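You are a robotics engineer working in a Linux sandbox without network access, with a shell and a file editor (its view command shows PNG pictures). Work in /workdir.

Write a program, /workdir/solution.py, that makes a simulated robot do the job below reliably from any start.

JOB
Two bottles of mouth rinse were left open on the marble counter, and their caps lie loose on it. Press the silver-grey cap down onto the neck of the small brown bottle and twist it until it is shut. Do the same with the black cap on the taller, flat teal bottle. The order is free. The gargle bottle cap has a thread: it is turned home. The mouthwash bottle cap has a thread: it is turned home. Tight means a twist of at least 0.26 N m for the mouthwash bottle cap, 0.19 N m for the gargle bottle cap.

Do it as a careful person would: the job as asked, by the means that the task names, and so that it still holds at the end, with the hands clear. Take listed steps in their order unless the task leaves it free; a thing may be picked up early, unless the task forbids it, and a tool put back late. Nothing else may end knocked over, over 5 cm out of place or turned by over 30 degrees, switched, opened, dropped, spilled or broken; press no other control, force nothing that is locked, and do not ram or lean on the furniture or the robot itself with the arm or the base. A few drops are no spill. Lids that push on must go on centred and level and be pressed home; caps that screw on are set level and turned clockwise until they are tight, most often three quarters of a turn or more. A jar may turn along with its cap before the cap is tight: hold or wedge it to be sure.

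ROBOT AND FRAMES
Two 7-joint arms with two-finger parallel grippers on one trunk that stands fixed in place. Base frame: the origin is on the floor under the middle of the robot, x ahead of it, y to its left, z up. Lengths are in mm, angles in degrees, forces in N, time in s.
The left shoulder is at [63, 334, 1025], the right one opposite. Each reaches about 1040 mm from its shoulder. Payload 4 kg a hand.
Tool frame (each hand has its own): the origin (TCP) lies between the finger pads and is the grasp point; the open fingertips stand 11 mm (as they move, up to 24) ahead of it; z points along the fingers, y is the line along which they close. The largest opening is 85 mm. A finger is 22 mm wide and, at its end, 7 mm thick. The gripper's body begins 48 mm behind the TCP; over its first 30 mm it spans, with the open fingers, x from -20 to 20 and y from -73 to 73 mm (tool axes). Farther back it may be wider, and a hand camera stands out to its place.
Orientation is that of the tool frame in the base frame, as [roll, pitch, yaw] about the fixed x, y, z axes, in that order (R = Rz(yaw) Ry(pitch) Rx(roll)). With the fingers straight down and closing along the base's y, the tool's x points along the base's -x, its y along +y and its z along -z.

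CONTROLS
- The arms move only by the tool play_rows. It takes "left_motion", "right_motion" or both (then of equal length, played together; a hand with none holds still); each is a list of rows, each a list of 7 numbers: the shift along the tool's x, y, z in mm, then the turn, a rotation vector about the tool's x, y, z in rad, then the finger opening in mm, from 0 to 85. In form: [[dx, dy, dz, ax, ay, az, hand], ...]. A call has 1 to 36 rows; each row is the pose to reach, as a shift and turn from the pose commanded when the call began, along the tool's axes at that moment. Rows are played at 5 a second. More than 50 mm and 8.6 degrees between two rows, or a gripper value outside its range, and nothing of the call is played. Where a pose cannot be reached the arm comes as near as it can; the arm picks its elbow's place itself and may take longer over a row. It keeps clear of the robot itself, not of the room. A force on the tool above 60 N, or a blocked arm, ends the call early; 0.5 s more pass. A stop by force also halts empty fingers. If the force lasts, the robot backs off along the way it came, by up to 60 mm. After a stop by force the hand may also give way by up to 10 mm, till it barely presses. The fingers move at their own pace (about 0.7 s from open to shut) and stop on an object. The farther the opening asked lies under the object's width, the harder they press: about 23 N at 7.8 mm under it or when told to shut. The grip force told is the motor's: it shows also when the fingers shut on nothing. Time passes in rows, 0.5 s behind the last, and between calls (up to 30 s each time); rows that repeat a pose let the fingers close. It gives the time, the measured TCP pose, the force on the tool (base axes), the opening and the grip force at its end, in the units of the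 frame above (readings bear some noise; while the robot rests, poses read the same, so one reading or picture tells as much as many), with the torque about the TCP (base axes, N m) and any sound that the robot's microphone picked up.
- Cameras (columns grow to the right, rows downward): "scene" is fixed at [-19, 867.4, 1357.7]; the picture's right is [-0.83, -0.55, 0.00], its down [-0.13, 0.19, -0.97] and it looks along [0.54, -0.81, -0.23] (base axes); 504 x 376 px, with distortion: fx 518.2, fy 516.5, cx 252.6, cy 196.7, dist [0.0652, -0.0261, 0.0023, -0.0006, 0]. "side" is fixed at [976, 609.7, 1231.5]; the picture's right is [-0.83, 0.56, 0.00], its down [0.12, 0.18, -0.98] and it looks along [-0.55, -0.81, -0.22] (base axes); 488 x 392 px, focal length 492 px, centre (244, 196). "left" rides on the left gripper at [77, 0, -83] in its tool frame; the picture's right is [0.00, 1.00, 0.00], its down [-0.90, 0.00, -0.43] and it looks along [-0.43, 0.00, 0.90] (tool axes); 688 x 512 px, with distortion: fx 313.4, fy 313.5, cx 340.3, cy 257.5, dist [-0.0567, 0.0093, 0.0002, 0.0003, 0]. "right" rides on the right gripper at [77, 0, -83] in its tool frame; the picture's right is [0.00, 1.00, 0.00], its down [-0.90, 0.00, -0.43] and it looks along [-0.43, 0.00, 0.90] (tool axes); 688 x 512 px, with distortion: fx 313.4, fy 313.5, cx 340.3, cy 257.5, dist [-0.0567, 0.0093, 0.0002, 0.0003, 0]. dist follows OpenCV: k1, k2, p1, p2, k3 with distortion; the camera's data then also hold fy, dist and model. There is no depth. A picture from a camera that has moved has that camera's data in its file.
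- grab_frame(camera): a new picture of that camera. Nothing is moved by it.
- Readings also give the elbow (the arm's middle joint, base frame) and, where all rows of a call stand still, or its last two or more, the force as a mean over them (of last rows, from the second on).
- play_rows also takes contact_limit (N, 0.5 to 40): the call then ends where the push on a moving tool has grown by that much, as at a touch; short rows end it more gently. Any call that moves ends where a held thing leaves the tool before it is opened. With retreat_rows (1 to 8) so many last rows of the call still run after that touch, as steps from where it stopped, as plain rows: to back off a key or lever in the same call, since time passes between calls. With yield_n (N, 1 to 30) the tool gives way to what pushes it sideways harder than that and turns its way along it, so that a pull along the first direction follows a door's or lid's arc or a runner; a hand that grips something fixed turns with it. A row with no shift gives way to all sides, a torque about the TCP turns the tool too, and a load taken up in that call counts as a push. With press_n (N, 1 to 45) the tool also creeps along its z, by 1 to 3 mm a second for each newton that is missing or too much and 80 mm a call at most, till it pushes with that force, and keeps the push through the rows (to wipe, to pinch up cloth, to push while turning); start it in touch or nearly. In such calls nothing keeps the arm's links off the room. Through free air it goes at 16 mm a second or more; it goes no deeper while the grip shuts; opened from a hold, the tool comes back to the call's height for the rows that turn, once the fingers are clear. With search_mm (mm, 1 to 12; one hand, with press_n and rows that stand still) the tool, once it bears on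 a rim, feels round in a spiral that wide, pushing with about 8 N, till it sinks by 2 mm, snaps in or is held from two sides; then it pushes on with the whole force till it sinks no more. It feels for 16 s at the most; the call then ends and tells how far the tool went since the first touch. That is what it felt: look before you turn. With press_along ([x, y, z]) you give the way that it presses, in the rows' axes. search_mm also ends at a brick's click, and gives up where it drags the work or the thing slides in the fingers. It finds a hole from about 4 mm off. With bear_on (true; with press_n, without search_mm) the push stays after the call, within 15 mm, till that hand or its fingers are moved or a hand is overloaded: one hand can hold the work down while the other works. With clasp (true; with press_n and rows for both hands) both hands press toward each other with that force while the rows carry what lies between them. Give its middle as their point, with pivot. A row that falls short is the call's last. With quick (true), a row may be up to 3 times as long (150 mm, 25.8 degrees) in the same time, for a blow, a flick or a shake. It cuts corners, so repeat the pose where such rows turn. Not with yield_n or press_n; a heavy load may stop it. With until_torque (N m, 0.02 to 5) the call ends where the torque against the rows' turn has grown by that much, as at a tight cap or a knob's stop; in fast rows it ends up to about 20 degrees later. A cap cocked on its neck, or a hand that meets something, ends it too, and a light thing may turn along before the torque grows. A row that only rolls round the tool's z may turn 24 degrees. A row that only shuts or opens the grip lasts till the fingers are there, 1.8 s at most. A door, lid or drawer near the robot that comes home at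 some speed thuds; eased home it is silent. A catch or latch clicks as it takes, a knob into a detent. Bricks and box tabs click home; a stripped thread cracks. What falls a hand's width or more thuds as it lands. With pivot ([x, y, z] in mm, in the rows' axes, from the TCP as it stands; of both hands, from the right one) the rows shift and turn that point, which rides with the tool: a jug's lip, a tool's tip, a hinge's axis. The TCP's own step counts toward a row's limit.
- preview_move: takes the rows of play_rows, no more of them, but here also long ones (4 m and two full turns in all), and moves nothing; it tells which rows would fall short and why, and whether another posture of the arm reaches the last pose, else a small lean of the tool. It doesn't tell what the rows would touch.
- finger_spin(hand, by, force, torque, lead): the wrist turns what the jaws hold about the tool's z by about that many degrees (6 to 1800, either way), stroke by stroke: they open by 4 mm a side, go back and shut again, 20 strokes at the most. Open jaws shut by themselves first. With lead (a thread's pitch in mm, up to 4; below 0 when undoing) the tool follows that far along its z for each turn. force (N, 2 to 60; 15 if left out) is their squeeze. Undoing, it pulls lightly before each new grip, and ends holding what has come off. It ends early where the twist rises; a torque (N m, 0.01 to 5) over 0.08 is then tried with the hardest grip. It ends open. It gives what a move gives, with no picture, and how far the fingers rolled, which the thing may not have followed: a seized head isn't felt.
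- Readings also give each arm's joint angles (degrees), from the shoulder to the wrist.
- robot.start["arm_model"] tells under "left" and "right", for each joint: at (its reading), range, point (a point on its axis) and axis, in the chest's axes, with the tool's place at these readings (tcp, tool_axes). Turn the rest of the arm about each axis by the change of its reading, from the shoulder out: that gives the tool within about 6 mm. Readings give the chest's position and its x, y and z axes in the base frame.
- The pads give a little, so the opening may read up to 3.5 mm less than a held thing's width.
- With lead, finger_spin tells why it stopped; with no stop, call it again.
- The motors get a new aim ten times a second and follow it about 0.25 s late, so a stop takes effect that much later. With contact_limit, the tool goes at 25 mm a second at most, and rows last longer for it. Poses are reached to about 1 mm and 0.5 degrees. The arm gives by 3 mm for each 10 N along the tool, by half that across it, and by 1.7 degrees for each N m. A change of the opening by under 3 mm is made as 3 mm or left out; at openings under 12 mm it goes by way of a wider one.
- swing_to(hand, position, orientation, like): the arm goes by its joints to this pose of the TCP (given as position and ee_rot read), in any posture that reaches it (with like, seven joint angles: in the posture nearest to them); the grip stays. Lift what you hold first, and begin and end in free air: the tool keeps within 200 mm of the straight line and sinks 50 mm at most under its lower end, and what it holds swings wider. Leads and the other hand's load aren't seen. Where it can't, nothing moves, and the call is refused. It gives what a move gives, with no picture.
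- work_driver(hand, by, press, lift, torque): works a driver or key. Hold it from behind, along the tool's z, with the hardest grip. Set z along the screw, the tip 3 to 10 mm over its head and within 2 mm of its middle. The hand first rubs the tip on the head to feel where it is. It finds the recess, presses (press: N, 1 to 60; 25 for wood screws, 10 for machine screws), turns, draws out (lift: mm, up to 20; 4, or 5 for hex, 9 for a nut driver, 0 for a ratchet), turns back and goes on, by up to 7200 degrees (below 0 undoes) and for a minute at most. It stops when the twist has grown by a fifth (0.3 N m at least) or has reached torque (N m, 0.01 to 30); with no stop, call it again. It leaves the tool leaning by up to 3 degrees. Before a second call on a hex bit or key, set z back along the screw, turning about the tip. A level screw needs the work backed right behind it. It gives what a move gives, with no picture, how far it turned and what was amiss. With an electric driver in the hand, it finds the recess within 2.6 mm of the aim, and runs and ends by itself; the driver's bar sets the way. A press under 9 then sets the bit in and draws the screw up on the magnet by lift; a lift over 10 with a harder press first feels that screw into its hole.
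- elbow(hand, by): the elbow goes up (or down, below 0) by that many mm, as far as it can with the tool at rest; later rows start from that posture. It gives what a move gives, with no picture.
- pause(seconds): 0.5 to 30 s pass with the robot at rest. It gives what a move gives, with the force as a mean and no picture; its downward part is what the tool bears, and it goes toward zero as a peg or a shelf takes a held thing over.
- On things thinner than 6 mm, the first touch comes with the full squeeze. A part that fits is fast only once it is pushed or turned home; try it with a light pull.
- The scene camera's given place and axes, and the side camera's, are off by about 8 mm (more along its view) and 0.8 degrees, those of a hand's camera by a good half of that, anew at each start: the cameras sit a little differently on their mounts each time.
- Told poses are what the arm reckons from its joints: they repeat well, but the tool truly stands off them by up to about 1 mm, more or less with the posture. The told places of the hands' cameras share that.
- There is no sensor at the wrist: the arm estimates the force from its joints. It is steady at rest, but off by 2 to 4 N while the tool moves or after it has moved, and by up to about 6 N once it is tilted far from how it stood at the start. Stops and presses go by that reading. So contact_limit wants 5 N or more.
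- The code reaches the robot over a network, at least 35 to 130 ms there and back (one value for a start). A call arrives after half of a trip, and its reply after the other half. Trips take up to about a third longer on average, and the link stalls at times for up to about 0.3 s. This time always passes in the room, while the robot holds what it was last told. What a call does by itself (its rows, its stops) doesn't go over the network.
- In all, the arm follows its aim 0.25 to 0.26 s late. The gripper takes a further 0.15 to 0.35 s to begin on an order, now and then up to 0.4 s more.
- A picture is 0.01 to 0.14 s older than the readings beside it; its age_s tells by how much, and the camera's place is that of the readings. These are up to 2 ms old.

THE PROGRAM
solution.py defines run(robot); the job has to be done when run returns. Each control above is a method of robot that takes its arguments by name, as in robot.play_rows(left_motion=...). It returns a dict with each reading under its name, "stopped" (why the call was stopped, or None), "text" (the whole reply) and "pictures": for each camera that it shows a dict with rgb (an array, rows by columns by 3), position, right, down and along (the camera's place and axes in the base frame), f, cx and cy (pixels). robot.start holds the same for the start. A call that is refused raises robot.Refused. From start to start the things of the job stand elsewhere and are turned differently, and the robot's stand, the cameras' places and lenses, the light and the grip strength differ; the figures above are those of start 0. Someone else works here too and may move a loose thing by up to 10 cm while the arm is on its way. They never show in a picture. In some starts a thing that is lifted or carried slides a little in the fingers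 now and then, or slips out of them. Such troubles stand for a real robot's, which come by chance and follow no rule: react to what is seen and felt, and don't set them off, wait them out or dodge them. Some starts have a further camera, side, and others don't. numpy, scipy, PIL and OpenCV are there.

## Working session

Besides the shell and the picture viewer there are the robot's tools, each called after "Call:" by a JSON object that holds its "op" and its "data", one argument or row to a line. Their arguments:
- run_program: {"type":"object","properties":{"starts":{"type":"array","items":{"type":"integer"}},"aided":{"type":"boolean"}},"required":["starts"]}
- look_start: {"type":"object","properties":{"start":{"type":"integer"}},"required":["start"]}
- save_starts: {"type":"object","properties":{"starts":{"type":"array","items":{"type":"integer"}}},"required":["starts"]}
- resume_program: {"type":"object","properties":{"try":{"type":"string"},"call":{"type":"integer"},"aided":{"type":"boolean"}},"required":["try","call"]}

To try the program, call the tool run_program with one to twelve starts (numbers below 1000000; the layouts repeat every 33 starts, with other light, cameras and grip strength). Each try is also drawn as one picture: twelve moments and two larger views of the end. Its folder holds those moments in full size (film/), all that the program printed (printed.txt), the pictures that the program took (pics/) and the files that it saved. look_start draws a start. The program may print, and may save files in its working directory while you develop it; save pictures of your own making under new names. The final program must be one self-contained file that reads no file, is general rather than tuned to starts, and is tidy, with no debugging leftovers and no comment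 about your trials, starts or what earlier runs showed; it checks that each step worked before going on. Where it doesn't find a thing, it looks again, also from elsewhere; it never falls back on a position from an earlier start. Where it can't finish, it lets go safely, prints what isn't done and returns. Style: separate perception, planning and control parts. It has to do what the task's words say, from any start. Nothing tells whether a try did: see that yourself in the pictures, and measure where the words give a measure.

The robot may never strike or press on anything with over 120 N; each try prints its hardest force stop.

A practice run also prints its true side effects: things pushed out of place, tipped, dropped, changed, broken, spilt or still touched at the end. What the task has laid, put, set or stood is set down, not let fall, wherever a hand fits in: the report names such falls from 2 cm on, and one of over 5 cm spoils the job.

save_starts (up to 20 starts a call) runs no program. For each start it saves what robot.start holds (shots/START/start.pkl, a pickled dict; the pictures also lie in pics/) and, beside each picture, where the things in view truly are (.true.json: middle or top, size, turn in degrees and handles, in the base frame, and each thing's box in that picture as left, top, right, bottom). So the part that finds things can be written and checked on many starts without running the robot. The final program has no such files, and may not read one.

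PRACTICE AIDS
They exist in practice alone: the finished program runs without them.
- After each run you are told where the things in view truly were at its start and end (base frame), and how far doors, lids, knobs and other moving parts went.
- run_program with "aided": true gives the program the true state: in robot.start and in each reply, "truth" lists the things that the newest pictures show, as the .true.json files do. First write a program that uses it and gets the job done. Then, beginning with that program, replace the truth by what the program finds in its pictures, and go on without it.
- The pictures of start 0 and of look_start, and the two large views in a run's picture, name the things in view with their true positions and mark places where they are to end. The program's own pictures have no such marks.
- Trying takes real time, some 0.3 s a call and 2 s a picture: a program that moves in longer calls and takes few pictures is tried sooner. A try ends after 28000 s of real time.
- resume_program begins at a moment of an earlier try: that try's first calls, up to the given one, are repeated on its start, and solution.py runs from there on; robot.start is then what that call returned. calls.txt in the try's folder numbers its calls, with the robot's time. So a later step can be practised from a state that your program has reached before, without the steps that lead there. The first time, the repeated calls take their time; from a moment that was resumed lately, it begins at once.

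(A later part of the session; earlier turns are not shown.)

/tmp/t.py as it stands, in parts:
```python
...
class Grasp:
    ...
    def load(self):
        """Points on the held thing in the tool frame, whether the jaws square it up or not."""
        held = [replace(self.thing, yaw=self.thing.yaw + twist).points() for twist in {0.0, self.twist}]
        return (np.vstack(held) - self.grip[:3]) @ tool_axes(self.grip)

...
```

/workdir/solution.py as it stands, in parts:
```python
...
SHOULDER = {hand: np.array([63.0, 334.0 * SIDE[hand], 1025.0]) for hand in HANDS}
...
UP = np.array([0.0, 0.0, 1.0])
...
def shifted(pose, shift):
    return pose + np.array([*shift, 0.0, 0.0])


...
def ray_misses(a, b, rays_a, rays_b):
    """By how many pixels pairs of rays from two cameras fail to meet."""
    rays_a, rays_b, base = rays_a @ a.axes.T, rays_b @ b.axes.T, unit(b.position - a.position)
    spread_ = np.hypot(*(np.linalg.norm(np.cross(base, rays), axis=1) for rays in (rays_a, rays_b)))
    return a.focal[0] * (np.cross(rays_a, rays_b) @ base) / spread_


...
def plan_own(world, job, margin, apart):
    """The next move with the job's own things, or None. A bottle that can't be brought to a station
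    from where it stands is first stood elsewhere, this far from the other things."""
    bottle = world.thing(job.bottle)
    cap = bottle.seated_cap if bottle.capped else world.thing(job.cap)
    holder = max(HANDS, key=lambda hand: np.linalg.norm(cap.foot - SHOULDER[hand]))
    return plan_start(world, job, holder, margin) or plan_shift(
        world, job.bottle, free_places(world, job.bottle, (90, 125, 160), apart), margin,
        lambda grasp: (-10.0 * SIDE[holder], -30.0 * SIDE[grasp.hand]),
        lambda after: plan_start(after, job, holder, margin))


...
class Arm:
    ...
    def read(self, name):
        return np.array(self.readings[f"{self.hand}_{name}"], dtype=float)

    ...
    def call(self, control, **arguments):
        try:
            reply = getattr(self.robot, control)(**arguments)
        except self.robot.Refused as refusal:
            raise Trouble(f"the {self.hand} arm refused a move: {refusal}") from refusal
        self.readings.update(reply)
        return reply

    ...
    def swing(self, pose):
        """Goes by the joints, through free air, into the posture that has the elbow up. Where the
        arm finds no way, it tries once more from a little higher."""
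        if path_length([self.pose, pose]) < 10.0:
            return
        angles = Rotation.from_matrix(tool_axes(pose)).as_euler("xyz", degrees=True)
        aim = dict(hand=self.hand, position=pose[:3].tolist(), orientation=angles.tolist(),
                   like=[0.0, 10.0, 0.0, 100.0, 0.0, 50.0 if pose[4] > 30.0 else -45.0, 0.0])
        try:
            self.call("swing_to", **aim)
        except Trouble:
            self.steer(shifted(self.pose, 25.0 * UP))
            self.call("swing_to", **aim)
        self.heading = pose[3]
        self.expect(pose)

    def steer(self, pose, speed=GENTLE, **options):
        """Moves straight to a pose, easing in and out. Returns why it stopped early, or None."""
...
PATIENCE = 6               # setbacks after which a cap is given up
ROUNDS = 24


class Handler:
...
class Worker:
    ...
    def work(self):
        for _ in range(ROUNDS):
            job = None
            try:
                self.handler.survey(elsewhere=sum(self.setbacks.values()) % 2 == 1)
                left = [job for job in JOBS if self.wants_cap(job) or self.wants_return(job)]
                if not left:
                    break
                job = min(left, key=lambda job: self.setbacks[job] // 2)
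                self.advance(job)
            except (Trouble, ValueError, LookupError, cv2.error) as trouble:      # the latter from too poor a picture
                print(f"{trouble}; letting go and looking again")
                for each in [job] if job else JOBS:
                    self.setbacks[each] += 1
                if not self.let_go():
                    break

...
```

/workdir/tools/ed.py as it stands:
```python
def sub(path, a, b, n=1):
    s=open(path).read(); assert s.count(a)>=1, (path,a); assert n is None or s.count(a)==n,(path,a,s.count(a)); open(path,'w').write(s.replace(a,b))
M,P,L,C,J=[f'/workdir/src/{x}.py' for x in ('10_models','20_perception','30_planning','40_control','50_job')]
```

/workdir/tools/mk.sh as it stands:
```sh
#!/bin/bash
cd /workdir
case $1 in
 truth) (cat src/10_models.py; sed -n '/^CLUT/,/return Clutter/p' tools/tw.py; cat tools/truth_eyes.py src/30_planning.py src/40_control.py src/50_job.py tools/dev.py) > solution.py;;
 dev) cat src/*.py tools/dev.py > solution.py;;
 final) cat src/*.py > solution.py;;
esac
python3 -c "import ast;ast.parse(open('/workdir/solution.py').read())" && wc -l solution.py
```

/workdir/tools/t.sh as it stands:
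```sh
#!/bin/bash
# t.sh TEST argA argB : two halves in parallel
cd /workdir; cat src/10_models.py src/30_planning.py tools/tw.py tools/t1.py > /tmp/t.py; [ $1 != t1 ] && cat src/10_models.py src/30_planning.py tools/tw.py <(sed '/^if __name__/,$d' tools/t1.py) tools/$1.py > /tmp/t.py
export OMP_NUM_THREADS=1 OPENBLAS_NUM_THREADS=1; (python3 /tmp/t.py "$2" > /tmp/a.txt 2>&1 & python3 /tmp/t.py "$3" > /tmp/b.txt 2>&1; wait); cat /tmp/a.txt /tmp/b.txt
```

```bash
cd /workdir && python3 - <<'EOF'
exec(open('/workdir/tools/ed.py').read())
sub(C,'''        arm finds no way, it tries once more from a little higher."""''','''        arm finds no way, it tries again from a little higher."""''')
sub(C,'''        try:
            self.call("swing_to", **aim)
        except Trouble:
            self.steer(shifted(self.pose, 25.0 * UP))
            self.call("swing_to", **aim)
''','''        for rise in (25.0, 10.0, 10.0, None):
            try:
                self.call("swing_to", **aim)
                break
            except Trouble:
                if rise is None:
                    raise
                self.steer(shifted(self.pose, rise * UP))
''')
sub(L,'''np.linalg.norm(cap.foot - SHOULDER[hand]))
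    return plan_start''','''np.linalg.norm((cap.foot + bottle.foot) / 2 - SHOULDER[hand]))
    return plan_start''')
sub(P,'spread_ = np.hypot(','scale = np.hypot(')
sub(P,'@ base) / spread_','@ base) / scale')
sub(J,'''            except (Trouble, ValueError, LookupError, cv2.error) as trouble:      # the latter from too poor a picture
''','''            except (Trouble, *POOR_PICTURE) as trouble:
''')
sub(J,'''ROUNDS = 24
''','''ROUNDS = 24
POOR_PICTURE = (ValueError, LookupError, cv2.error)      # what a picture that shows too little can raise
''')
EOF
tools/mk.sh final; awk 'length>120' solution.py; python3 - <<'EOF'
import ast,re,collections
s=open('/workdir/solution.py').read(); t=ast.parse(s)
names=collections.Counter(re.findall(r'[A-Za-z_]\w*',s))
defs=set()
for n in ast.walk(t):
    if isinstance(n,(ast.FunctionDef,ast.ClassDef)): defs.add(n.name)
    elif isinstance(n,ast.Name) and isinstance(n.ctx,ast.Store): defs.add(n.id)
    elif isinstance(n,ast.Attribute) and isinstance(n.ctx,ast.Store): defs.add(n.attr)
    elif isinstance(n,ast.arg): defs.add(n.arg)
    elif isinstance(n,ast.alias): defs.add(n.asname or n.name)
print('once:',[d for d in defs if names[d]<2])
for f in ast.walk(t):
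    if isinstance(f,ast.FunctionDef):
        st={n.id for n in ast.walk(f) if isinstance(n,ast.Name) and isinstance(n.ctx,ast.Store)}|{a.arg for a in f.args.args}
        ld={n.id for n in ast.walk(f) if isinstance(n,ast.Name) and isinstance(n.ctx,ast.Load)}
        if st-ld-{'_','self'}: print(f.name,st-ld-{'_','self'})
import builtins
undefined={n.id for n in ast.walk(t) if isinstance(n,ast.Name) and isinstance(n.ctx,ast.Load)}-defs-set(dir(builtins))
print('undefined',undefined)
EOF
grep -n -i "truth\|open(\|pickle\|start [0-9]\|debug" solution.py; timeout 500 tools/t.sh t1 'range(0,10)' 'range(10,20)' | cut -c1-200
```

```text
1930 solution.py
once: []
undefined {'refusal', 'trouble'}
0 620 1s garg r h=-1 p=10 tw=0 c=-25 ->[38. 81.],-10 n=2 up=14
0 620 8s mout r h=62 p=32 tw=-21 c=0 ->[148. -67.],30 n=2 up=14 | moutC r h=14 p=72 tw=0 c=-35 ->[ 38. -61.],14 n=3 up=14 | mout l h=30 p=10 tw=0 c=-26 ->[  37. -222.],10 n=2 up=14 | RET mout r h=30 p
1 570.0 1s garg r h=-9 p=10 tw=0 c=-23 ->[67. 79.],10 n=2 up=14
1 570.0 0s mout l h=-2 p=10 tw=0 c=-31 ->[ 37. -58.],-10 n=2 up=14
2 520.0 1s garg r h=15 p=10 tw=0 c=-25 ->[67. 79.],10 n=2 up=14
2 520.0 0s mout l h=-47 p=10 tw=0 c=-33 ->[ 69. -53.],-50 n=2 up=14
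3 570.0 1s garg r h=11 p=10 tw=0 c=-30 ->[67. 79.],10 n=2 up=14
3 570.0 0s mout l h=-67 p=10 tw=8 c=-8 ->[ 42. -52.],-60 n=2 up=14
4 570.0 1s garg r h=-10 p=10 tw=0 c=-25 ->[67. 79.],10 n=2 up=14
4 570.0 1s mout l h=-56 p=32 tw=0 c=-30 ->[147. -58.],-10 n=2 up=14 | mout l h=-10 p=10 tw=0 c=-32 ->[ 38. -57.],-20 n=2 up=14 | RET mout l h=-10 p=32 tw=0 c=-32 ->[184. -38.],-56 n=2 up=14
5 620 1s garg r h=42 p=10 tw=0 c=-30 ->[41. 74.],50 n=2 up=14
5 620 5s moutC r h=-6 p=90 tw=0 c=-32 ->[ 42. -60.],-6 n=3 up=14 | mout l h=-29 p=10 tw=0 c=-35 ->[  37. -220.],0 n=2 up=14
6 570.0 1s garg r h=-14 p=10 tw=0 c=-18 ->[50. 39.],10 n=2 up=14
6 570.0 1s mout l h=-70 p=15 tw=21 c=1 ->[ 150. -118.],-10 n=2 up=14 | mout l h=-10 p=10 tw=0 c=-31 ->[  49. -118.],-10 n=2 up=14 | RET mout l h=-10 p=32 tw=0 c=-31 ->[ 184. -102.],-81 n=2 up=14
7 570.0 1s garg r h=19 p=10 tw=0 c=-27 ->[51. 37.],20 n=2 up=14
7 570.0 0s mout l h=-13 p=10 tw=0 c=-32 ->[  50. -117.],-20 n=2 up=14
8 570.0 1s garg r h=30 p=10 tw=0 c=-35 ->[68. 76.],30 n=2 up=14
8 570.0 1s mout l h=-91 p=32 tw=15 c=-17 ->[147. -88.],-10 n=2 up=14 | mout l h=-10 p=10 tw=0 c=-32 ->[ 37. -60.],0 n=2 up=14 | RET mout l h=-10 p=15 tw=0 c=-32 ->[ 154. -123.],-88 n=2 up=14
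9 570.0 1s garg r h=19 p=10 tw=0 c=-34 ->[68. 77.],20 n=2 up=14
9 570.0 0s mout l h=-49 p=10 tw=0 c=-33 ->[ 42. -52.],-60 n=2 up=14
10 570.0 1s garg r h=2 p=10 tw=0 c=-16 ->[67. 80.],0 n=2 up=14
10 570.0 0s mout l h=-47 p=10 tw=15 c=-23 ->[ 42. -52.],-60 n=2 up=14
11 520.0 1s garg r h=14 p=10 tw=0 c=-24 ->[92. 79.],10 n=2 up=14
11 520.0 1s mout l h=-16 p=10 tw=8 c=-27 ->[ 66. -58.],-10 n=2 up=14
12 570.0 1s garg r h=30 p=10 tw=0 c=-35 ->[68. 76.],30 n=2 up=14
12 570.0 0s mout l h=-4 p=10 tw=0 c=-31 ->[ 37. -58.],-10 n=2 up=14
13 620 0s garg r h=41 p=10 tw=0 c=-30 ->[41. 74.],50 n=2 up=14
13 620 3s moutC r h=14 p=72 tw=0 c=-35 ->[ 38. -61.],14 n=2 up=14 | mout l h=26 p=10 tw=-21 c=-14 ->[  37. -222.],10 n=2 up=14
14 620 0s garg r h=28 p=10 tw=0 c=-35 ->[40. 75.],40 n=2 up=14
14 620 3s mout r h=67 p=45 tw=0 c=-27 ->[146. -88.],-10 n=2 up=14 | moutC r h=4 p=72 tw=0 c=-31 ->[38. -0.],4 n=3 up=14 | mout l h=-10 p=10 tw=0 c=-32 ->[  37. -220.],0 n=2 up=14 | RET mout r h=-10 p=
15 570.0 1s garg r h=41 p=10 tw=0 c=-30 ->[52. 35.],40 n=2 up=14
15 570.0 0s mout l h=-44 p=10 tw=21 c=-4 ->[  50. -116.],-30 n=2 up=14
16 570.0 1s garg r h=27 p=10 tw=0 c=-35 ->[51. 36.],30 n=2 up=14
16 570.0 1s mout l h=-86 p=32 tw=0 c=-21 ->[ 147. -148.],-10 n=2 up=14 | mout l h=-10 p=10 tw=0 c=-31 ->[  49. -118.],-10 n=2 up=14 | RET mout l h=-10 p=32 tw=0 c=-31 ->[ 189. -132.],-86 n=2 up=14
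17 620.0 9s garg r h=28 p=20 tw=0 c=-35 ->[119.  -1.],10 n=2 up=14 | gargC r h=5 p=55 tw=0 c=-29 ->[ 54. 209.],5 n=2 up=14 | garg r h=6 p=10 tw=0 c=-32 ->[ 51. 116.],30 n=2 up=14 | RET garg l h=-26 p=
17 620.0 6s moutC r h=10 p=55 tw=0 c=-35 ->[34. -1.],10 n=2 up=14 | mout l h=-38 p=10 tw=0 c=-34 ->[  38. -237.],-20 n=2 up=14
18 570.0 1s garg r h=-10 p=10 tw=0 c=-11 ->[67. 79.],10 n=2 up=14
18 570.0 1s mout l h=-60 p=32 tw=0 c=-24 ->[147. -58.],-10 n=2 up=14 | mout l h=-10 p=10 tw=0 c=-32 ->[ 38. -57.],-20 n=2 up=14 | RET mout l h=-10 p=32 tw=0 c=-32 ->[185. -26.],-60 n=2 up=14
19 620 1s garg r h=32 p=4 tw=0 c=-26 ->[41. 76.],40 n=2 up=14
19 620 2s moutC r h=14 p=90 tw=0 c=-35 ->[ 42. -30.],30 n=3 up=14 | mout l h=6 p=10 tw=0 c=-30 ->[  37. -220.],0 n=2 up=14
```

Call:
{"op": "run_program", "data": {
  "starts": [20,21,22,23,24,25,26,27,28,29],
  "aided": false
}}

```text
start 20: the program ran to its end; ended at 786 s after 474 calls; force stops 0; side effects: none; picture: runs/036_start20/film.png
truly, at the start (base frame, mm): gargle bottle middle [796.0, 115.0, 904.0], turned -125.0 degrees; mouthwash bottle middle [777.0, -107.0, 945.0], turned -172.0 degrees
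truly, at the end (base frame, mm): gargle bottle middle [867.0, 67.0, 904.0], turned -113.0 degrees; mouthwash bottle middle [776.0, -107.0, 945.0], turned -172.0 degrees; developer bottle pump middle [745.0, -415.0, 1044.0], slid to -0.0 (shut 0.0, open 12.0); developer bottle middle [750.0, -415.0, 934.0], turned -90.0 degrees; gargling cup middle [740.0, -575.0, 895.0], turned 180.0 degrees
truly, parts that move: developer bottle pump slides from 0 (shut) to 12 (open) mm: -0 at the start, -0 to -0 on the way, -0 at the end; roller case button slides from 0 (shut) to 2 (open) mm: -0 at the start, -0 to -0 on the way, -0 at the end; roller case lid turns from 0 (shut) to 100 (open) degrees: -0 at the start, -0 to -0 on the way, -0 at the end; wax warmer dial turns from 0 (shut) to 180 (open) degrees: 0 at the start, 0 to 0 on the way, 0 at the end; straightener arm turns from 0 (shut) to 9 (open) degrees: 9 at the start, 9 to 9 on the way, 9 at the end; facial steamer switch turns from -7 (shut) to 7 (open) degrees: -7 at the start, -7 to -7 on the way, -7 at the end; kettle lid turns from 0 (shut) to 82 (open) degrees: -0 at the start, -0 to -0 on the way, -0 at the end; straightener heat switch slides from 0 (shut) to 20 (open) mm: 0 at the start, 0 to 0 on the way, 0 at the end
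the gargle bottle isn't where it was; letting go and looking again
the gargle bottle cap is tight: it has borne a twist of 0.59 N m
the mouthwash bottle cap is tight: it has borne a twist of 0.48 N m

start 21: the program ran to its end; ended at 1014 s after 640 calls; force stops 0; side effects: none; picture: runs/036_start21/film.png
truly, at the start (base frame, mm): gargle bottle middle [837.0, 72.0, 904.0], turned 60.0 degrees; mouthwash bottle middle [809.0, -44.0, 945.0], turned 145.0 degrees
truly, at the end (base frame, mm): gargle bottle middle [837.0, 72.0, 904.0], turned 62.0 degrees; mouthwash bottle middle [808.0, -43.0, 945.0], turned 144.0 degrees; developer bottle pump middle [745.0, -415.0, 1044.0], slid to -0.0 (shut 0.0, open 12.0); developer bottle middle [750.0, -415.0, 934.0], turned -90.0 degrees; gargling cup middle [740.0, -575.0, 895.0], turned 180.0 degrees
truly, parts that move: developer bottle pump slides from 0 (shut) to 12 (open) mm: -0 at the start, -0 to -0 on the way, -0 at the end; roller case button slides from 0 (shut) to 2 (open) mm: -0 at the start, -0 to -0 on the way, -0 at the end; roller case lid turns from 0 (shut) to 100 (open) degrees: -0 at the start, -0 to -0 on the way, -0 at the end; wax warmer dial turns from 0 (shut) to 180 (open) degrees: 0 at the start, 0 to 0 on the way, 0 at the end; towel warmer button slides from 0 (shut) to 2 (open) mm: -0 at the start, -0 to -0 on the way, -0 at the end; straightener arm turns from 0 (shut) to 9 (open) degrees: 9 at the start, 9 to 9 on the way, 9 at the end; straightener heat switch slides from 0 (shut) to 20 (open) mm: 0 at the start, 0 to 0 on the way, 0 at the end; facial steamer switch turns from -7 (shut) to 7 (open) degrees: -7 at the start, -7 to -7 on the way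, -7 at the end
the gargle bottle cap is tight: it has borne a twist of 0.52 N m
there is no room to fetch the mouthwash bottle cap; letting go and looking again
the mouthwash bottle cap is tight: it has borne a twist of 0.47 N m

start 22: the program ran to its end; ended at 709 s after 474 calls; force stops 0; side effects: none; picture: runs/036_start22/film.png
truly, at the start (base frame, mm): gargle bottle middle [789.0, 67.0, 904.0], turned -68.0 degrees; mouthwash bottle middle [820.0, -150.0, 945.0], turned 28.0 degrees; developer bottle pump middle [744.0, -465.0, 1044.0], slid to -0.0 (shut 0.0, open 12.0); mouthwash bottle cap middle [700.0, -220.0, 860.0], turned 180.0 degrees
truly, at the end (base frame, mm): gargle bottle middle [789.0, 66.0, 904.0], turned -77.0 degrees; mouthwash bottle middle [819.0, -151.0, 945.0], turned 11.0 degrees; developer bottle pump middle [744.0, -465.0, 1044.0], slid to -0.0 (shut 0.0, open 12.0); developer bottle middle [750.0, -465.0, 934.0], turned -90.0 degrees
truly, parts that move: developer bottle pump slides from 0 (shut) to 12 (open) mm: -0 at the start, -0 to -0 on the way, -0 at the end; roller case button slides from 0 (shut) to 2 (open) mm: -0 at the start, -0 to -0 on the way, -0 at the end; roller case lid turns from 0 (shut) to 100 (open) degrees: -0 at the start, -0 to -0 on the way, -0 at the end; wax warmer dial turns from 0 (shut) to 180 (open) degrees: 0 at the start, 0 to 0 on the way, 0 at the end; straightener arm turns from 0 (shut) to 9 (open) degrees: 9 at the start, 9 to 9 on the way, 9 at the end; facial steamer switch turns from -7 (shut) to 7 (open) degrees: -7 at the start, -7 to -7 on the way, -7 at the end; kettle lid turns from 0 (shut) to 82 (open) degrees: -0 at the start, -0 to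 -0 on the way, -0 at the end; nail care drawer slides from 0 (shut) to 320 (open) mm: 0 at the start, 0 to 0 on the way, 0 at the end
the gargle bottle cap is tight: it has borne a twist of 0.41 N m
the mouthwash bottle cap is tight: it has borne a twist of 0.53 N m

start 23: the program ran to its end; ended at 663 s after 421 calls; force stops 0; side effects: none; picture: runs/036_start23/film.png
truly, at the start (base frame, mm): gargle bottle middle [725.0, 61.0, 904.0], turned 110.0 degrees; mouthwash bottle middle [759.0, -66.0, 945.0], turned 170.0 degrees
truly, at the end (base frame, mm): gargle bottle middle [802.0, 12.0, 904.0], turned 100.0 degrees; mouthwash bottle middle [761.0, -67.0, 945.0], turned 174.0 degrees; developer bottle pump middle [695.0, -415.0, 1044.0], slid to -0.0 (shut 0.0, open 12.0); developer bottle middle [700.0, -415.0, 934.0], turned -90.0 degrees; gargling cup middle [690.0, -575.0, 895.0], turned 180.0 degrees; face towel middle [712.0, 403.0, 853.0], its own corners [[613.0, 506.0, 853.0], [607.0, 309.0, 853.0], [806.0, 302.0, 853.0], [812.0, 500.0, 853.0]], 100% lying open
truly, parts that move: developer bottle pump slides from 0 (shut) to 12 (open) mm: -0 at the start, -0 to -0 on the way, -0 at the end; roller case button slides from 0 (shut) to 2 (open) mm: -0 at the start, -0 to -0 on the way, -0 at the end; roller case lid turns from 0 (shut) to 100 (open) degrees: -0 at the start, -0 to -0 on the way, -0 at the end; facial steamer switch turns from -7 (shut) to 7 (open) degrees: -7 at the start, -7 to -7 on the way, -7 at the end; wax warmer dial turns from 0 (shut) to 180 (open) degrees: 0 at the start, 0 to 0 on the way, 0 at the end; towel warmer button slides from 0 (shut) to 2 (open) mm: -0 at the start, -0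 to -0 on the way, -0 at the end; straightener arm turns from 0 (shut) to 9 (open) degrees: 9 at the start, 9 to 9 on the way, 9 at the end; kettle switch turns from 0 (shut) to 14 (open) degrees: 0 at the start, 0 to 0 on the way, 0 at the end
the gargle bottle isn't where it was; letting go and looking again
the gargle bottle cap is tight: it has borne a twist of 0.36 N m
the mouthwash bottle cap is tight: it has borne a twist of 0.47 N m

start 24: the program ran to its end; ended at 565 s after 356 calls; force stops 0; side effects: none; picture: runs/036_start24/film.png
truly, at the start (base frame, mm): gargle bottle middle [744.0, 97.0, 904.0], turned -71.0 degrees; mouthwash bottle middle [721.0, -47.0, 945.0], turned -131.0 degrees; mouthwash bottle cap middle [650.0, -170.0, 860.0], turned 180.0 degrees; developer bottle pump middle [695.0, -415.0, 1044.0], slid to -0.0 (shut 0.0, open 12.0); gargle bottle cap middle [660.0, 170.0, 860.0], turned 180.0 degrees; developer bottle middle [700.0, -415.0, 934.0], turned -90.0 degrees
truly, at the end (base frame, mm): gargle bottle middle [747.0, 98.0, 904.0], turned -72.0 degrees; mouthwash bottle middle [722.0, -47.0, 945.0], turned -145.0 degrees; developer bottle pump middle [695.0, -415.0, 1044.0], slid to -0.0 (shut 0.0, open 12.0); developer bottle middle [700.0, -415.0, 934.0], turned -90.0 degrees; gargling cup middle [690.0, -575.0, 895.0], turned 180.0 degrees; face towel middle [712.0, 403.0, 853.0], its own corners [[613.0, 506.0, 853.0], [607.0, 309.0, 853.0], [806.0, 302.0, 853.0], [812.0, 500.0, 853.0]], 100% lying open
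truly, parts that move: developer bottle pump slides from 0 (shut) to 12 (open) mm: -0 at the start, -0 to -0 on the way, -0 at the end; roller case button slides from 0 (shut) to 2 (open) mm: -0 at the start, -0 to -0 on the way, -0 at the end; roller case lid turns from 0 (shut) to 100 (open) degrees: -0 at the start, -0 to -0 on the way, -0 at the end; facial steamer switch turns from -7 (shut) to 7 (open) degrees: -7 at the start, -7 to -7 on the way, -7 at the end; wax warmer dial turns from 0 (shut) to 180 (open) degrees: 0 at the start, 0 to 0 on the way, 0 at the end; straightener arm turns from 0 (shut) to 9 (open) degrees: 9 at the start, 9 to 9 on the way, 9 at the end; kettle lid turns from 0 (shut) to 82 (open) degrees: -0 at the start, -0 to -0 on the way, -0 at the end; kettle switch turns from 0 (shut) to 14 (open) degrees: 0 at the start, 0 to 0 on the way, 0 at the end
the gargle bottle cap is tight: it has borne a twist of 0.41 N m
the mouthwash bottle cap is tight: it has borne a twist of 0.47 N m

start 25: the program ran to its end; ended at 1141 s after 701 calls; force stops 0; side effects: none; picture: runs/036_start25/film.png
truly, at the start (base frame, mm): gargle bottle middle [723.0, 124.0, 904.0], turned -170.0 degrees; mouthwash bottle middle [745.0, -49.0, 945.0], turned -75.0 degrees; gargle bottle cap middle [660.0, 170.0, 860.0], turned 180.0 degrees; mouthwash bottle cap middle [650.0, -170.0, 860.0], turned 180.0 degrees; heated roller middle [750.0, 225.0, 881.0], turned 180.0 degrees
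truly, at the end (base frame, mm): gargle bottle middle [768.0, 70.0, 904.0], turned -177.0 degrees; mouthwash bottle middle [746.0, -48.0, 945.0], turned -75.0 degrees; developer bottle pump middle [695.0, -415.0, 1044.0], slid to -0.0 (shut 0.0, open 12.0); developer bottle middle [700.0, -415.0, 934.0], turned -90.0 degrees; gargling cup middle [690.0, -575.0, 895.0], turned 180.0 degrees; face towel middle [712.0, 403.0, 853.0], its own corners [[613.0, 506.0, 853.0], [607.0, 309.0, 853.0], [806.0, 302.0, 853.0], [812.0, 500.0, 853.0]], 100% lying open
truly, parts that move: developer bottle pump slides from 0 (shut) to 12 (open) mm: -0 at the start, -0 to -0 on the way, -0 at the end; roller case button slides from 0 (shut) to 2 (open) mm: -0 at the start, -0 to -0 on the way, -0 at the end; roller case lid turns from 0 (shut) to 100 (open) degrees: -0 at the start, -0 to -0 on the way, -0 at the end; facial steamer switch turns from -7 (shut) to 7 (open) degrees: -7 at the start, -7 to -7 on the way, -7 at the end; wax warmer dial turns from 0 (shut) to 180 (open) degrees: 0 at the start, 0 to 0 on the way, 0 at the end; towel warmer button slides from 0 (shut) to 2 (open) mm: -0 at the start, -0 to -0 on the way, -0 at the end; straightener arm turns from 0 (shut) to 9 (open) degrees: 9 at the start, 9 to 9 on the way, 9 at the end; kettle lid turns from 0 (shut) to 82 (open) degrees: -0 at the start, -0 to -0 on the way, -0 at the end
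the gargle bottle isn't where it was; letting go and looking again
the left hand was stopped in row 8 (left hand): the held thing left the tool; the commanded pose is now the measured one; letting go and looking again
the mouthwash bottle cap is tight: it has borne a twist of 0.48 N m
the gargle bottle cap is tight: it has borne a twist of 0.41 N m

start 26: the program ran to its end; ended at 523 s after 346 calls; force stops 0; side effects: none; picture: runs/036_start26/film.png
truly, at the start (base frame, mm): gargle bottle middle [783.0, 42.0, 904.0], turned -175.0 degrees; mouthwash bottle middle [720.0, -133.0, 945.0], turned 117.0 degrees
truly, at the end (base frame, mm): gargle bottle middle [784.0, 42.0, 904.0], turned -176.0 degrees; mouthwash bottle middle [720.0, -134.0, 945.0], turned 117.0 degrees; developer bottle pump middle [694.0, -465.0, 1044.0], slid to -0.0 (shut 0.0, open 12.0); developer bottle middle [700.0, -465.0, 934.0], turned -90.0 degrees; gargling cup middle [690.0, -625.0, 895.0], turned 180.0 degrees
truly, parts that move: developer bottle pump slides from 0 (shut) to 12 (open) mm: -0 at the start, -0 to -0 on the way, -0 at the end; roller case button slides from 0 (shut) to 2 (open) mm: -0 at the start, -0 to -0 on the way, -0 at the end; roller case lid turns from 0 (shut) to 100 (open) degrees: -0 at the start, -0 to -0 on the way, -0 at the end; wax warmer dial turns from 0 (shut) to 180 (open) degrees: 0 at the start, 0 to 0 on the way, 0 at the end; towel warmer button slides from 0 (shut) to 2 (open) mm: -0 at the start, -0 to -0 on the way, -0 at the end; straightener arm turns from 0 (shut) to 9 (open) degrees: 9 at the start, 9 to 9 on the way, 9 at the end; facial steamer switch turns from -7 (shut) to 7 (open) degrees: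 -7 at the start, -7 to -7 on the way, -7 at the end; kettle lid turns from 0 (shut) to 82 (open) degrees: -0 at the start, -0 to -0 on the way, -0 at the end
the gargle bottle cap is tight: it has borne a twist of 0.41 N m
the mouthwash bottle cap is tight: it has borne a twist of 0.47 N m

start 27: the program ran to its end; ended at 563 s after 388 calls; force stops 0; side effects: none; picture: runs/036_start27/film.png
truly, at the start (base frame, mm): gargle bottle middle [767.0, 68.0, 904.0], turned 52.0 degrees; mouthwash bottle middle [770.0, -76.0, 945.0], turned -59.0 degrees; gargle bottle cap middle [660.0, 170.0, 860.0], turned 180.0 degrees; heated roller middle [750.0, 225.0, 881.0], turned 180.0 degrees
truly, at the end (base frame, mm): gargle bottle middle [770.0, 69.0, 904.0], turned 44.0 degrees; mouthwash bottle middle [771.0, -77.0, 945.0], turned -40.0 degrees; developer bottle pump middle [695.0, -415.0, 1044.0], slid to -0.0 (shut 0.0, open 12.0); developer bottle middle [700.0, -415.0, 934.0], turned -90.0 degrees; gargling cup middle [690.0, -575.0, 895.0], turned 180.0 degrees; face towel middle [712.0, 403.0, 853.0], its own corners [[613.0, 506.0, 853.0], [607.0, 309.0, 853.0], [806.0, 302.0, 853.0], [812.0, 500.0, 853.0]], 100% lying open
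truly, parts that move: developer bottle pump slides from 0 (shut) to 12 (open) mm: -0 at the start, -0 to -0 on the way, -0 at the end; roller case button slides from 0 (shut) to 2 (open) mm: -0 at the start, -0 to -0 on the way, -0 at the end; roller case lid turns from 0 (shut) to 100 (open) degrees: -0 at the start, -0 to -0 on the way, -0 at the end; facial steamer switch turns from -7 (shut) to 7 (open) degrees: -7 at the start, -7 to -7 on the way, -7 at the end; wax warmer dial turns from 0 (shut) to 180 (open) degrees: 0 at the start, 0 to 0 on the way, 0 at the end; straightener arm turns from 0 (shut) to 9 (open) degrees: 9 at the start, 9 to 9 on the way, 9 at the end; straightener heat switch slides from 0 (shut) to 20 (open) mm: 0 at the start, 0 to 0 on the way, 0 at the end; kettle switch turns from 0 (shut) to 14 (open) degrees: 0 at the start, 0 to 0 on the way, 0 at the end
the gargle bottle cap is tight: it has borne a twist of 0.41 N m
the mouthwash bottle cap is tight: it has borne a twist of 0.46 N m

start 28: the program ran to its end; ended at 1015 s after 606 calls; force stops 0; side effects: none; picture: runs/036_start28/film.png
truly, at the start (base frame, mm): gargle bottle middle [803.0, 120.0, 904.0], turned 84.0 degrees; mouthwash bottle middle [779.0, -88.0, 945.0], turned -121.0 degrees; mouthwash bottle cap middle [700.0, -170.0, 860.0], turned 180.0 degrees; gargle bottle cap middle [710.0, 170.0, 860.0], turned 180.0 degrees; developer bottle pump middle [745.0, -415.0, 1044.0], slid to -0.0 (shut 0.0, open 12.0)
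truly, at the end (base frame, mm): gargle bottle middle [803.0, 121.0, 904.0], turned 85.0 degrees; mouthwash bottle middle [778.0, -90.0, 945.0], turned -121.0 degrees; developer bottle pump middle [745.0, -415.0, 1044.0], slid to -0.0 (shut 0.0, open 12.0); developer bottle middle [750.0, -415.0, 934.0], turned -90.0 degrees; gargling cup middle [740.0, -575.0, 895.0], turned 180.0 degrees
truly, parts that move: developer bottle pump slides from 0 (shut) to 12 (open) mm: -0 at the start, -0 to -0 on the way, -0 at the end; roller case button slides from 0 (shut) to 2 (open) mm: -0 at the start, -0 to -0 on the way, -0 at the end; roller case lid turns from 0 (shut) to 100 (open) degrees: -0 at the start, -0 to -0 on the way, -0 at the end; wax warmer dial turns from 0 (shut) to 180 (open) degrees: 0 at the start, 0 to 0 on the way, 0 at the end; towel warmer button slides from 0 (shut) to 2 (open) mm: -0 at the start, -0 to -0 on the way, -0 at the end; straightener arm turns from 0 (shut) to 9 (open) degrees: 9 at the start, 9 to 9 on the way, 9 at the end; facial steamer switch turns from -7 (shut) to 7 (open) degrees: -7 at the start, -7 to -7 on the way, -7 at the end; kettle lid turns from 0 (shut) to 82 (open) degrees: -0 at the start, -0 to -0 on the way, -0 at the end
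the gargle bottle cap is tight: it has borne a twist of 0.41 N m
the right hand fell short of its aim by 15 mm; letting go and looking again
the mouthwash bottle cap is tight: it has borne a twist of 0.46 N m

start 29: the program ran to its end; ended at 705 s after 417 calls; force stops 0; side effects: none; picture: runs/036_start29/film.png
truly, at the start (base frame, mm): gargle bottle middle [797.0, 124.0, 904.0], turned -31.0 degrees; mouthwash bottle middle [795.0, -61.0, 945.0], turned -95.0 degrees; mouthwash bottle cap middle [700.0, -170.0, 860.0], turned 180.0 degrees; gargle bottle cap middle [710.0, 170.0, 860.0], turned 180.0 degrees
truly, at the end (base frame, mm): gargle bottle middle [715.0, 85.0, 904.0], turned -22.0 degrees; mouthwash bottle middle [668.0, -220.0, 945.0], turned -165.0 degrees; mouthwash bottle cap middle [662.0, 0.0, 860.0], turned -165.0 degrees; gargle bottle cap middle [715.0, 85.0, 968.0], turned -41.0 degrees; developer bottle middle [750.0, -415.0, 934.0], turned -90.0 degrees; heated roller middle [800.0, 225.0, 881.0], turned 180.0 degrees; straightener arm middle [866.0, -265.0, 897.0], turned to 9.0 degrees (shut 0.0, open 9.0); roller case button middle [942.0, 115.0, 892.0], slid to -0.0 (shut 0.0, open 2.0); hair straightener middle [873.0, -265.0, 861.0], turned -90.0 degrees; facial steamer switch middle [979.0, -85.0, 875.0], turned to -7.0 degrees (shut -7.0, open 7.0); facial steamer middle [1036.0, -55.0, 965.0], turned -90.0 degrees; heated roller case middle [1005.0, 185.0, 894.0], turned -90.0 degrees; roller case lid middle [1018.0, 185.0, 960.0], turned to -0.0 degrees (shut 0.0, open 100.0); face towel middle [762.0, 403.0, 853.0], its own corners [[663.0, 506.0, 853.0], [657.0, 309.0, 853.0], [856.0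, 302.0, 853.0], [862.0, 500.0, 853.0]], 100% lying open
truly, parts that move: roller case button slides from 0 (shut) to 2 (open) mm: -0 at the start, -0 to -0 on the way, -0 at the end; roller case lid turns from 0 (shut) to 100 (open) degrees: -0 at the start, -0 to -0 on the way, -0 at the end; wax warmer dial turns from 0 (shut) to 180 (open) degrees: 0 at the start, 0 to 0 on the way, 0 at the end; straightener arm turns from 0 (shut) to 9 (open) degrees: 9 at the start, 9 to 9 on the way, 9 at the end; developer bottle pump slides from 0 (shut) to 12 (open) mm: -0 at the start, -0 to -0 on the way, -0 at the end; facial steamer switch turns from -7 (shut) to 7 (open) degrees: -7 at the start, -7 to -7 on the way, -7 at the end; straightener heat switch slides from 0 (shut) to 20 (open) mm: 0 at the start, 0 to 0 on the way, 0 at the end; nail care drawer slides from 0 (shut) to 320 (open) mm: 0 at the start, 0 to 0 on the way, 0 at the end
the gargle bottle isn't where it was; letting go and looking again
the gargle bottle cap is tight: it has borne a twist of 0.41 N m
the right hand fell short of its aim by 10 mm; letting go and looking again
the right hand fell short of its aim by 45 mm
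the right hand fell short of its aim by 45 mm
the right hand fell short of its aim by 45 mm
the left hand fell short of its aim by 11 mm
the left hand fell short of its aim by 177 mm
the left hand fell short of its aim by 178 mm
not done: the mouthwash bottle cap isn't tight on its bottle
not done: the mouthwash bottle isn't back at its place
```

```bash
cd /workdir; cp solution.py /tmp/solution_036.py; cp -r src /tmp/src_036; ls runs/036_start29 runs/036_start29/film; tail -32 runs/036_start29/calls.txt | cut -c1-260
```

```text
runs/036_start29:
calls.txt
film
film.png
pics
printed.txt
solution.py

runs/036_start29/film:
00_0s.png
01_29s.png
02_71s.png
03_93s.png
04_123s.png
05_170s.png
06_226s.png
07_283s.png
08_356s.png
09_456s.png
10_580s.png
11_705s.png
385 669.1 s play_rows
386 670.1 s play_rows
387 671.3 s pause
388 671.4 s grab_frame
389 672.8 s play_rows
390 673.9 s play_rows
391 675.0 s pause
392 675.1 s grab_frame
393 676.5 s play_rows
394 677.4 s play_rows
395 678.2 s play_rows
396 679.0 s play_rows
397 679.9 s play_rows
398 680.7 s play_rows
399 681.6 s play_rows
400 682.4 s play_rows
401 683.2 s play_rows
402 684.1 s play_rows
403 684.9 s play_rows
404 686.5 s pause
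405 687.5 s play_rows
406 688.7 s play_rows
407 690.5 s play_rows
408 692.4 s play_rows
409 698.0 s play_rows
410 698.8 s play_rows
411 699.6 s play_rows
412 700.8 s play_rows
413 701.8 s play_rows
414 702.6 s play_rows
415 703.7 s play_rows
416 704.7 s play_rows
```

View /workdir/runs/036_start29/film.png

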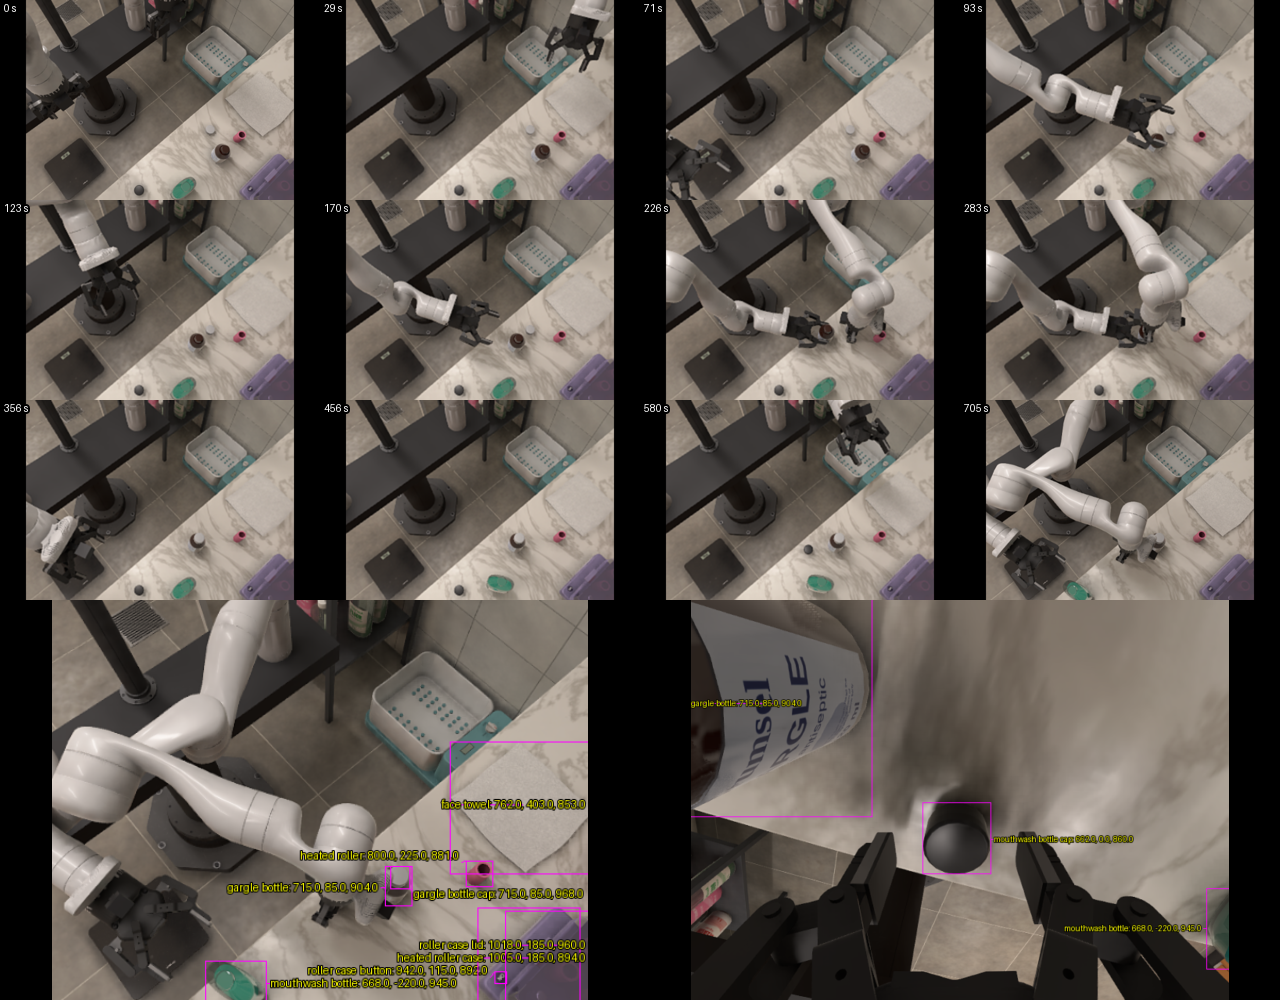

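```bash
cd /workdir && grep -h "would meet" runs/0[23]*/log.txt | sed 's/.*\[.\(left\|right\) hand/\1 hand/' | cut -c1-200 | sort | uniq -c | sort -rn | head; grep -c "would meet" runs/0[23]*/log.txt | grep -v ":0"; python3 - <<'EOF'
import pickle,glob,numpy as np
np.set_printoptions(precision=3,suppress=True,linewidth=200)
s=pickle.load(open(sorted(glob.glob('/workdir/shots/*/start.pkl'))[0],'rb'))
print(s['arm_model'])
EOF
ls runs/036_start29/pics | tail -8; cat runs/036_start29/pics/$(ls runs/036_start29/pics | grep json | tail -1); head -5 runs/036_start29/calls.txt
```

```text
      2 left hand out of reach, approached as far as the arm can: row 1 (row 1: the arm would meet the other arm; short by 9.0 mm and 1.0 degrees)']
      1 left hand out of reach, approached as far as the arm can: row 4 (row 4: the arm would meet the other arm; short by 4.0 mm and 0.0 degrees)']
      1 left hand out of reach, approached as far as the arm can: row 14 (row 14: the arm would meet the other arm; short by 6.0 mm and 0.0 degrees)']
      1 left hand out of reach, approached as far as the arm can: row 12 (row 12: the arm would meet the other arm; short by 13.0 mm and 1.0 degrees)']
      1 left hand out of reach, approached as far as the arm can: row 12 (row 12: the arm would meet the other arm; short by 12.0 mm and 1.0 degrees)']
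      1 left hand out of reach, approached as far as the arm can: row 12 (row 12: the arm would meet the other arm; short by 11.0 mm and 1.0 degrees)']
      1 left hand out of reach, approached as far as the arm can: row 1 (row 1: the arm would meet the other arm; short by 4.0 mm and 0.0 degrees)']
      1 left hand out of reach, approached as far as the arm can: row 1 (row 1: the arm would meet the other arm; short by 10.0 mm and 1.0 degrees)']
runs/021_start13/log.txt:6
runs/035_start146/log.txt:3
{'left': {'at': [33.57, 5.36, 0.18, 74.29, -0.02, 100.3, 146.6], 'range': [[-175.0, 175.0], [-126.0, 126.0], [-175.0, 175.0], [2.0, 145.0], [-175.0, 175.0], [-117.0, 117.0], [-175.0, 175.0]], 'point': [[60.0, 330.0, -128.4], [63.0, 334.5, 0.0], [82.9, 328.9, 209.5], [95.7, 312.7, 418.9], [263.4, 194.6, 456.4], [350.3, 137.1, 475.4], [350.3, 136.8, 308.0]], 'axis': [[0.0, 0.0, -1.0], [0.553, 0.8332, 0.0], [0.0778, -0.0517, 0.9956], [0.5504, 0.8349, 0.0003], [0.8213, -0.5415, 0.1797], [0.5504, 0.8349, -0.0001], [0.0007, -0.0005, -1.0]], 'slides': [False, False, False, False, False, False, False], 'tcp': [350.4, 136.7, 165.9], 'tool_axes': [[-1.0, 0.0, -0.0007], [0.0, 1.0, -0.0005], [0.0007, -0.0005, -1.0]]}, 'right': {'at': [25.78, 7.15, -9.48, 65.48, 1.23, 107.5, 145.17], 'range': [[-175.0, 175.0], [-126.0, 126.0], [-175.0, 175.0], [2.0, 145.0], [-175.0, 175.0], [-117.0, 117.0], [-175.0, 175.0]], 'point': [[60.0, -330.0, -128.4], [62.3, -334.8, 0.0], [88.7, -329.2, 208.7], [108.6, -312.6, 417.6], [268.1, -193.9, 480.3], [351.0, -136.0, 512.1], [350.8, -136.0, 344.7]], 'axis': [[0.0, 0.0, 1.0], [-0.4349, 0.9005, 0.0], [-0.112, -0.0541, -0.9922], [-0.5761, 0.8171, 0.0205], [-0.7831, -0.5447, -0.3002], [-0.571, 0.821, -0.0001], [0.0004, 0.0003, 1.0]], 'slides': [False, False, False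, False, False, False, False], 'tcp': [350.8, -136.0, 202.6], 'tool_axes': [[-1.0, 0.0003, 0.0004], [0.0003, 1.0, -0.0003], [-0.0004, -0.0003, -1.0]]}}
420_left.json
420_left.png
425_left.json
425_left.png
432_right.json
432_right.png
436_right.json
436_right.png
{"position": [733.7, 25.0, 981.8], "right": [0.3284, -0.9445, 0.0024], "down": [-0.8553, -0.2962, 0.4252], "along": [-0.4008, -0.1417, -0.9051], "f": 313.4, "cx": 340.3, "cy": 257.5, "fy": 313.5, "dist": [-0.0567, 0.0093, 0.0002, 0.0003, 0], "model": "radial", "age_s": 0.038}1 8.4 s swing_to
2 16.6 s swing_to
3 19.7 s play_rows
4 20.8 s pause
5 21.0 s grab_frame
```

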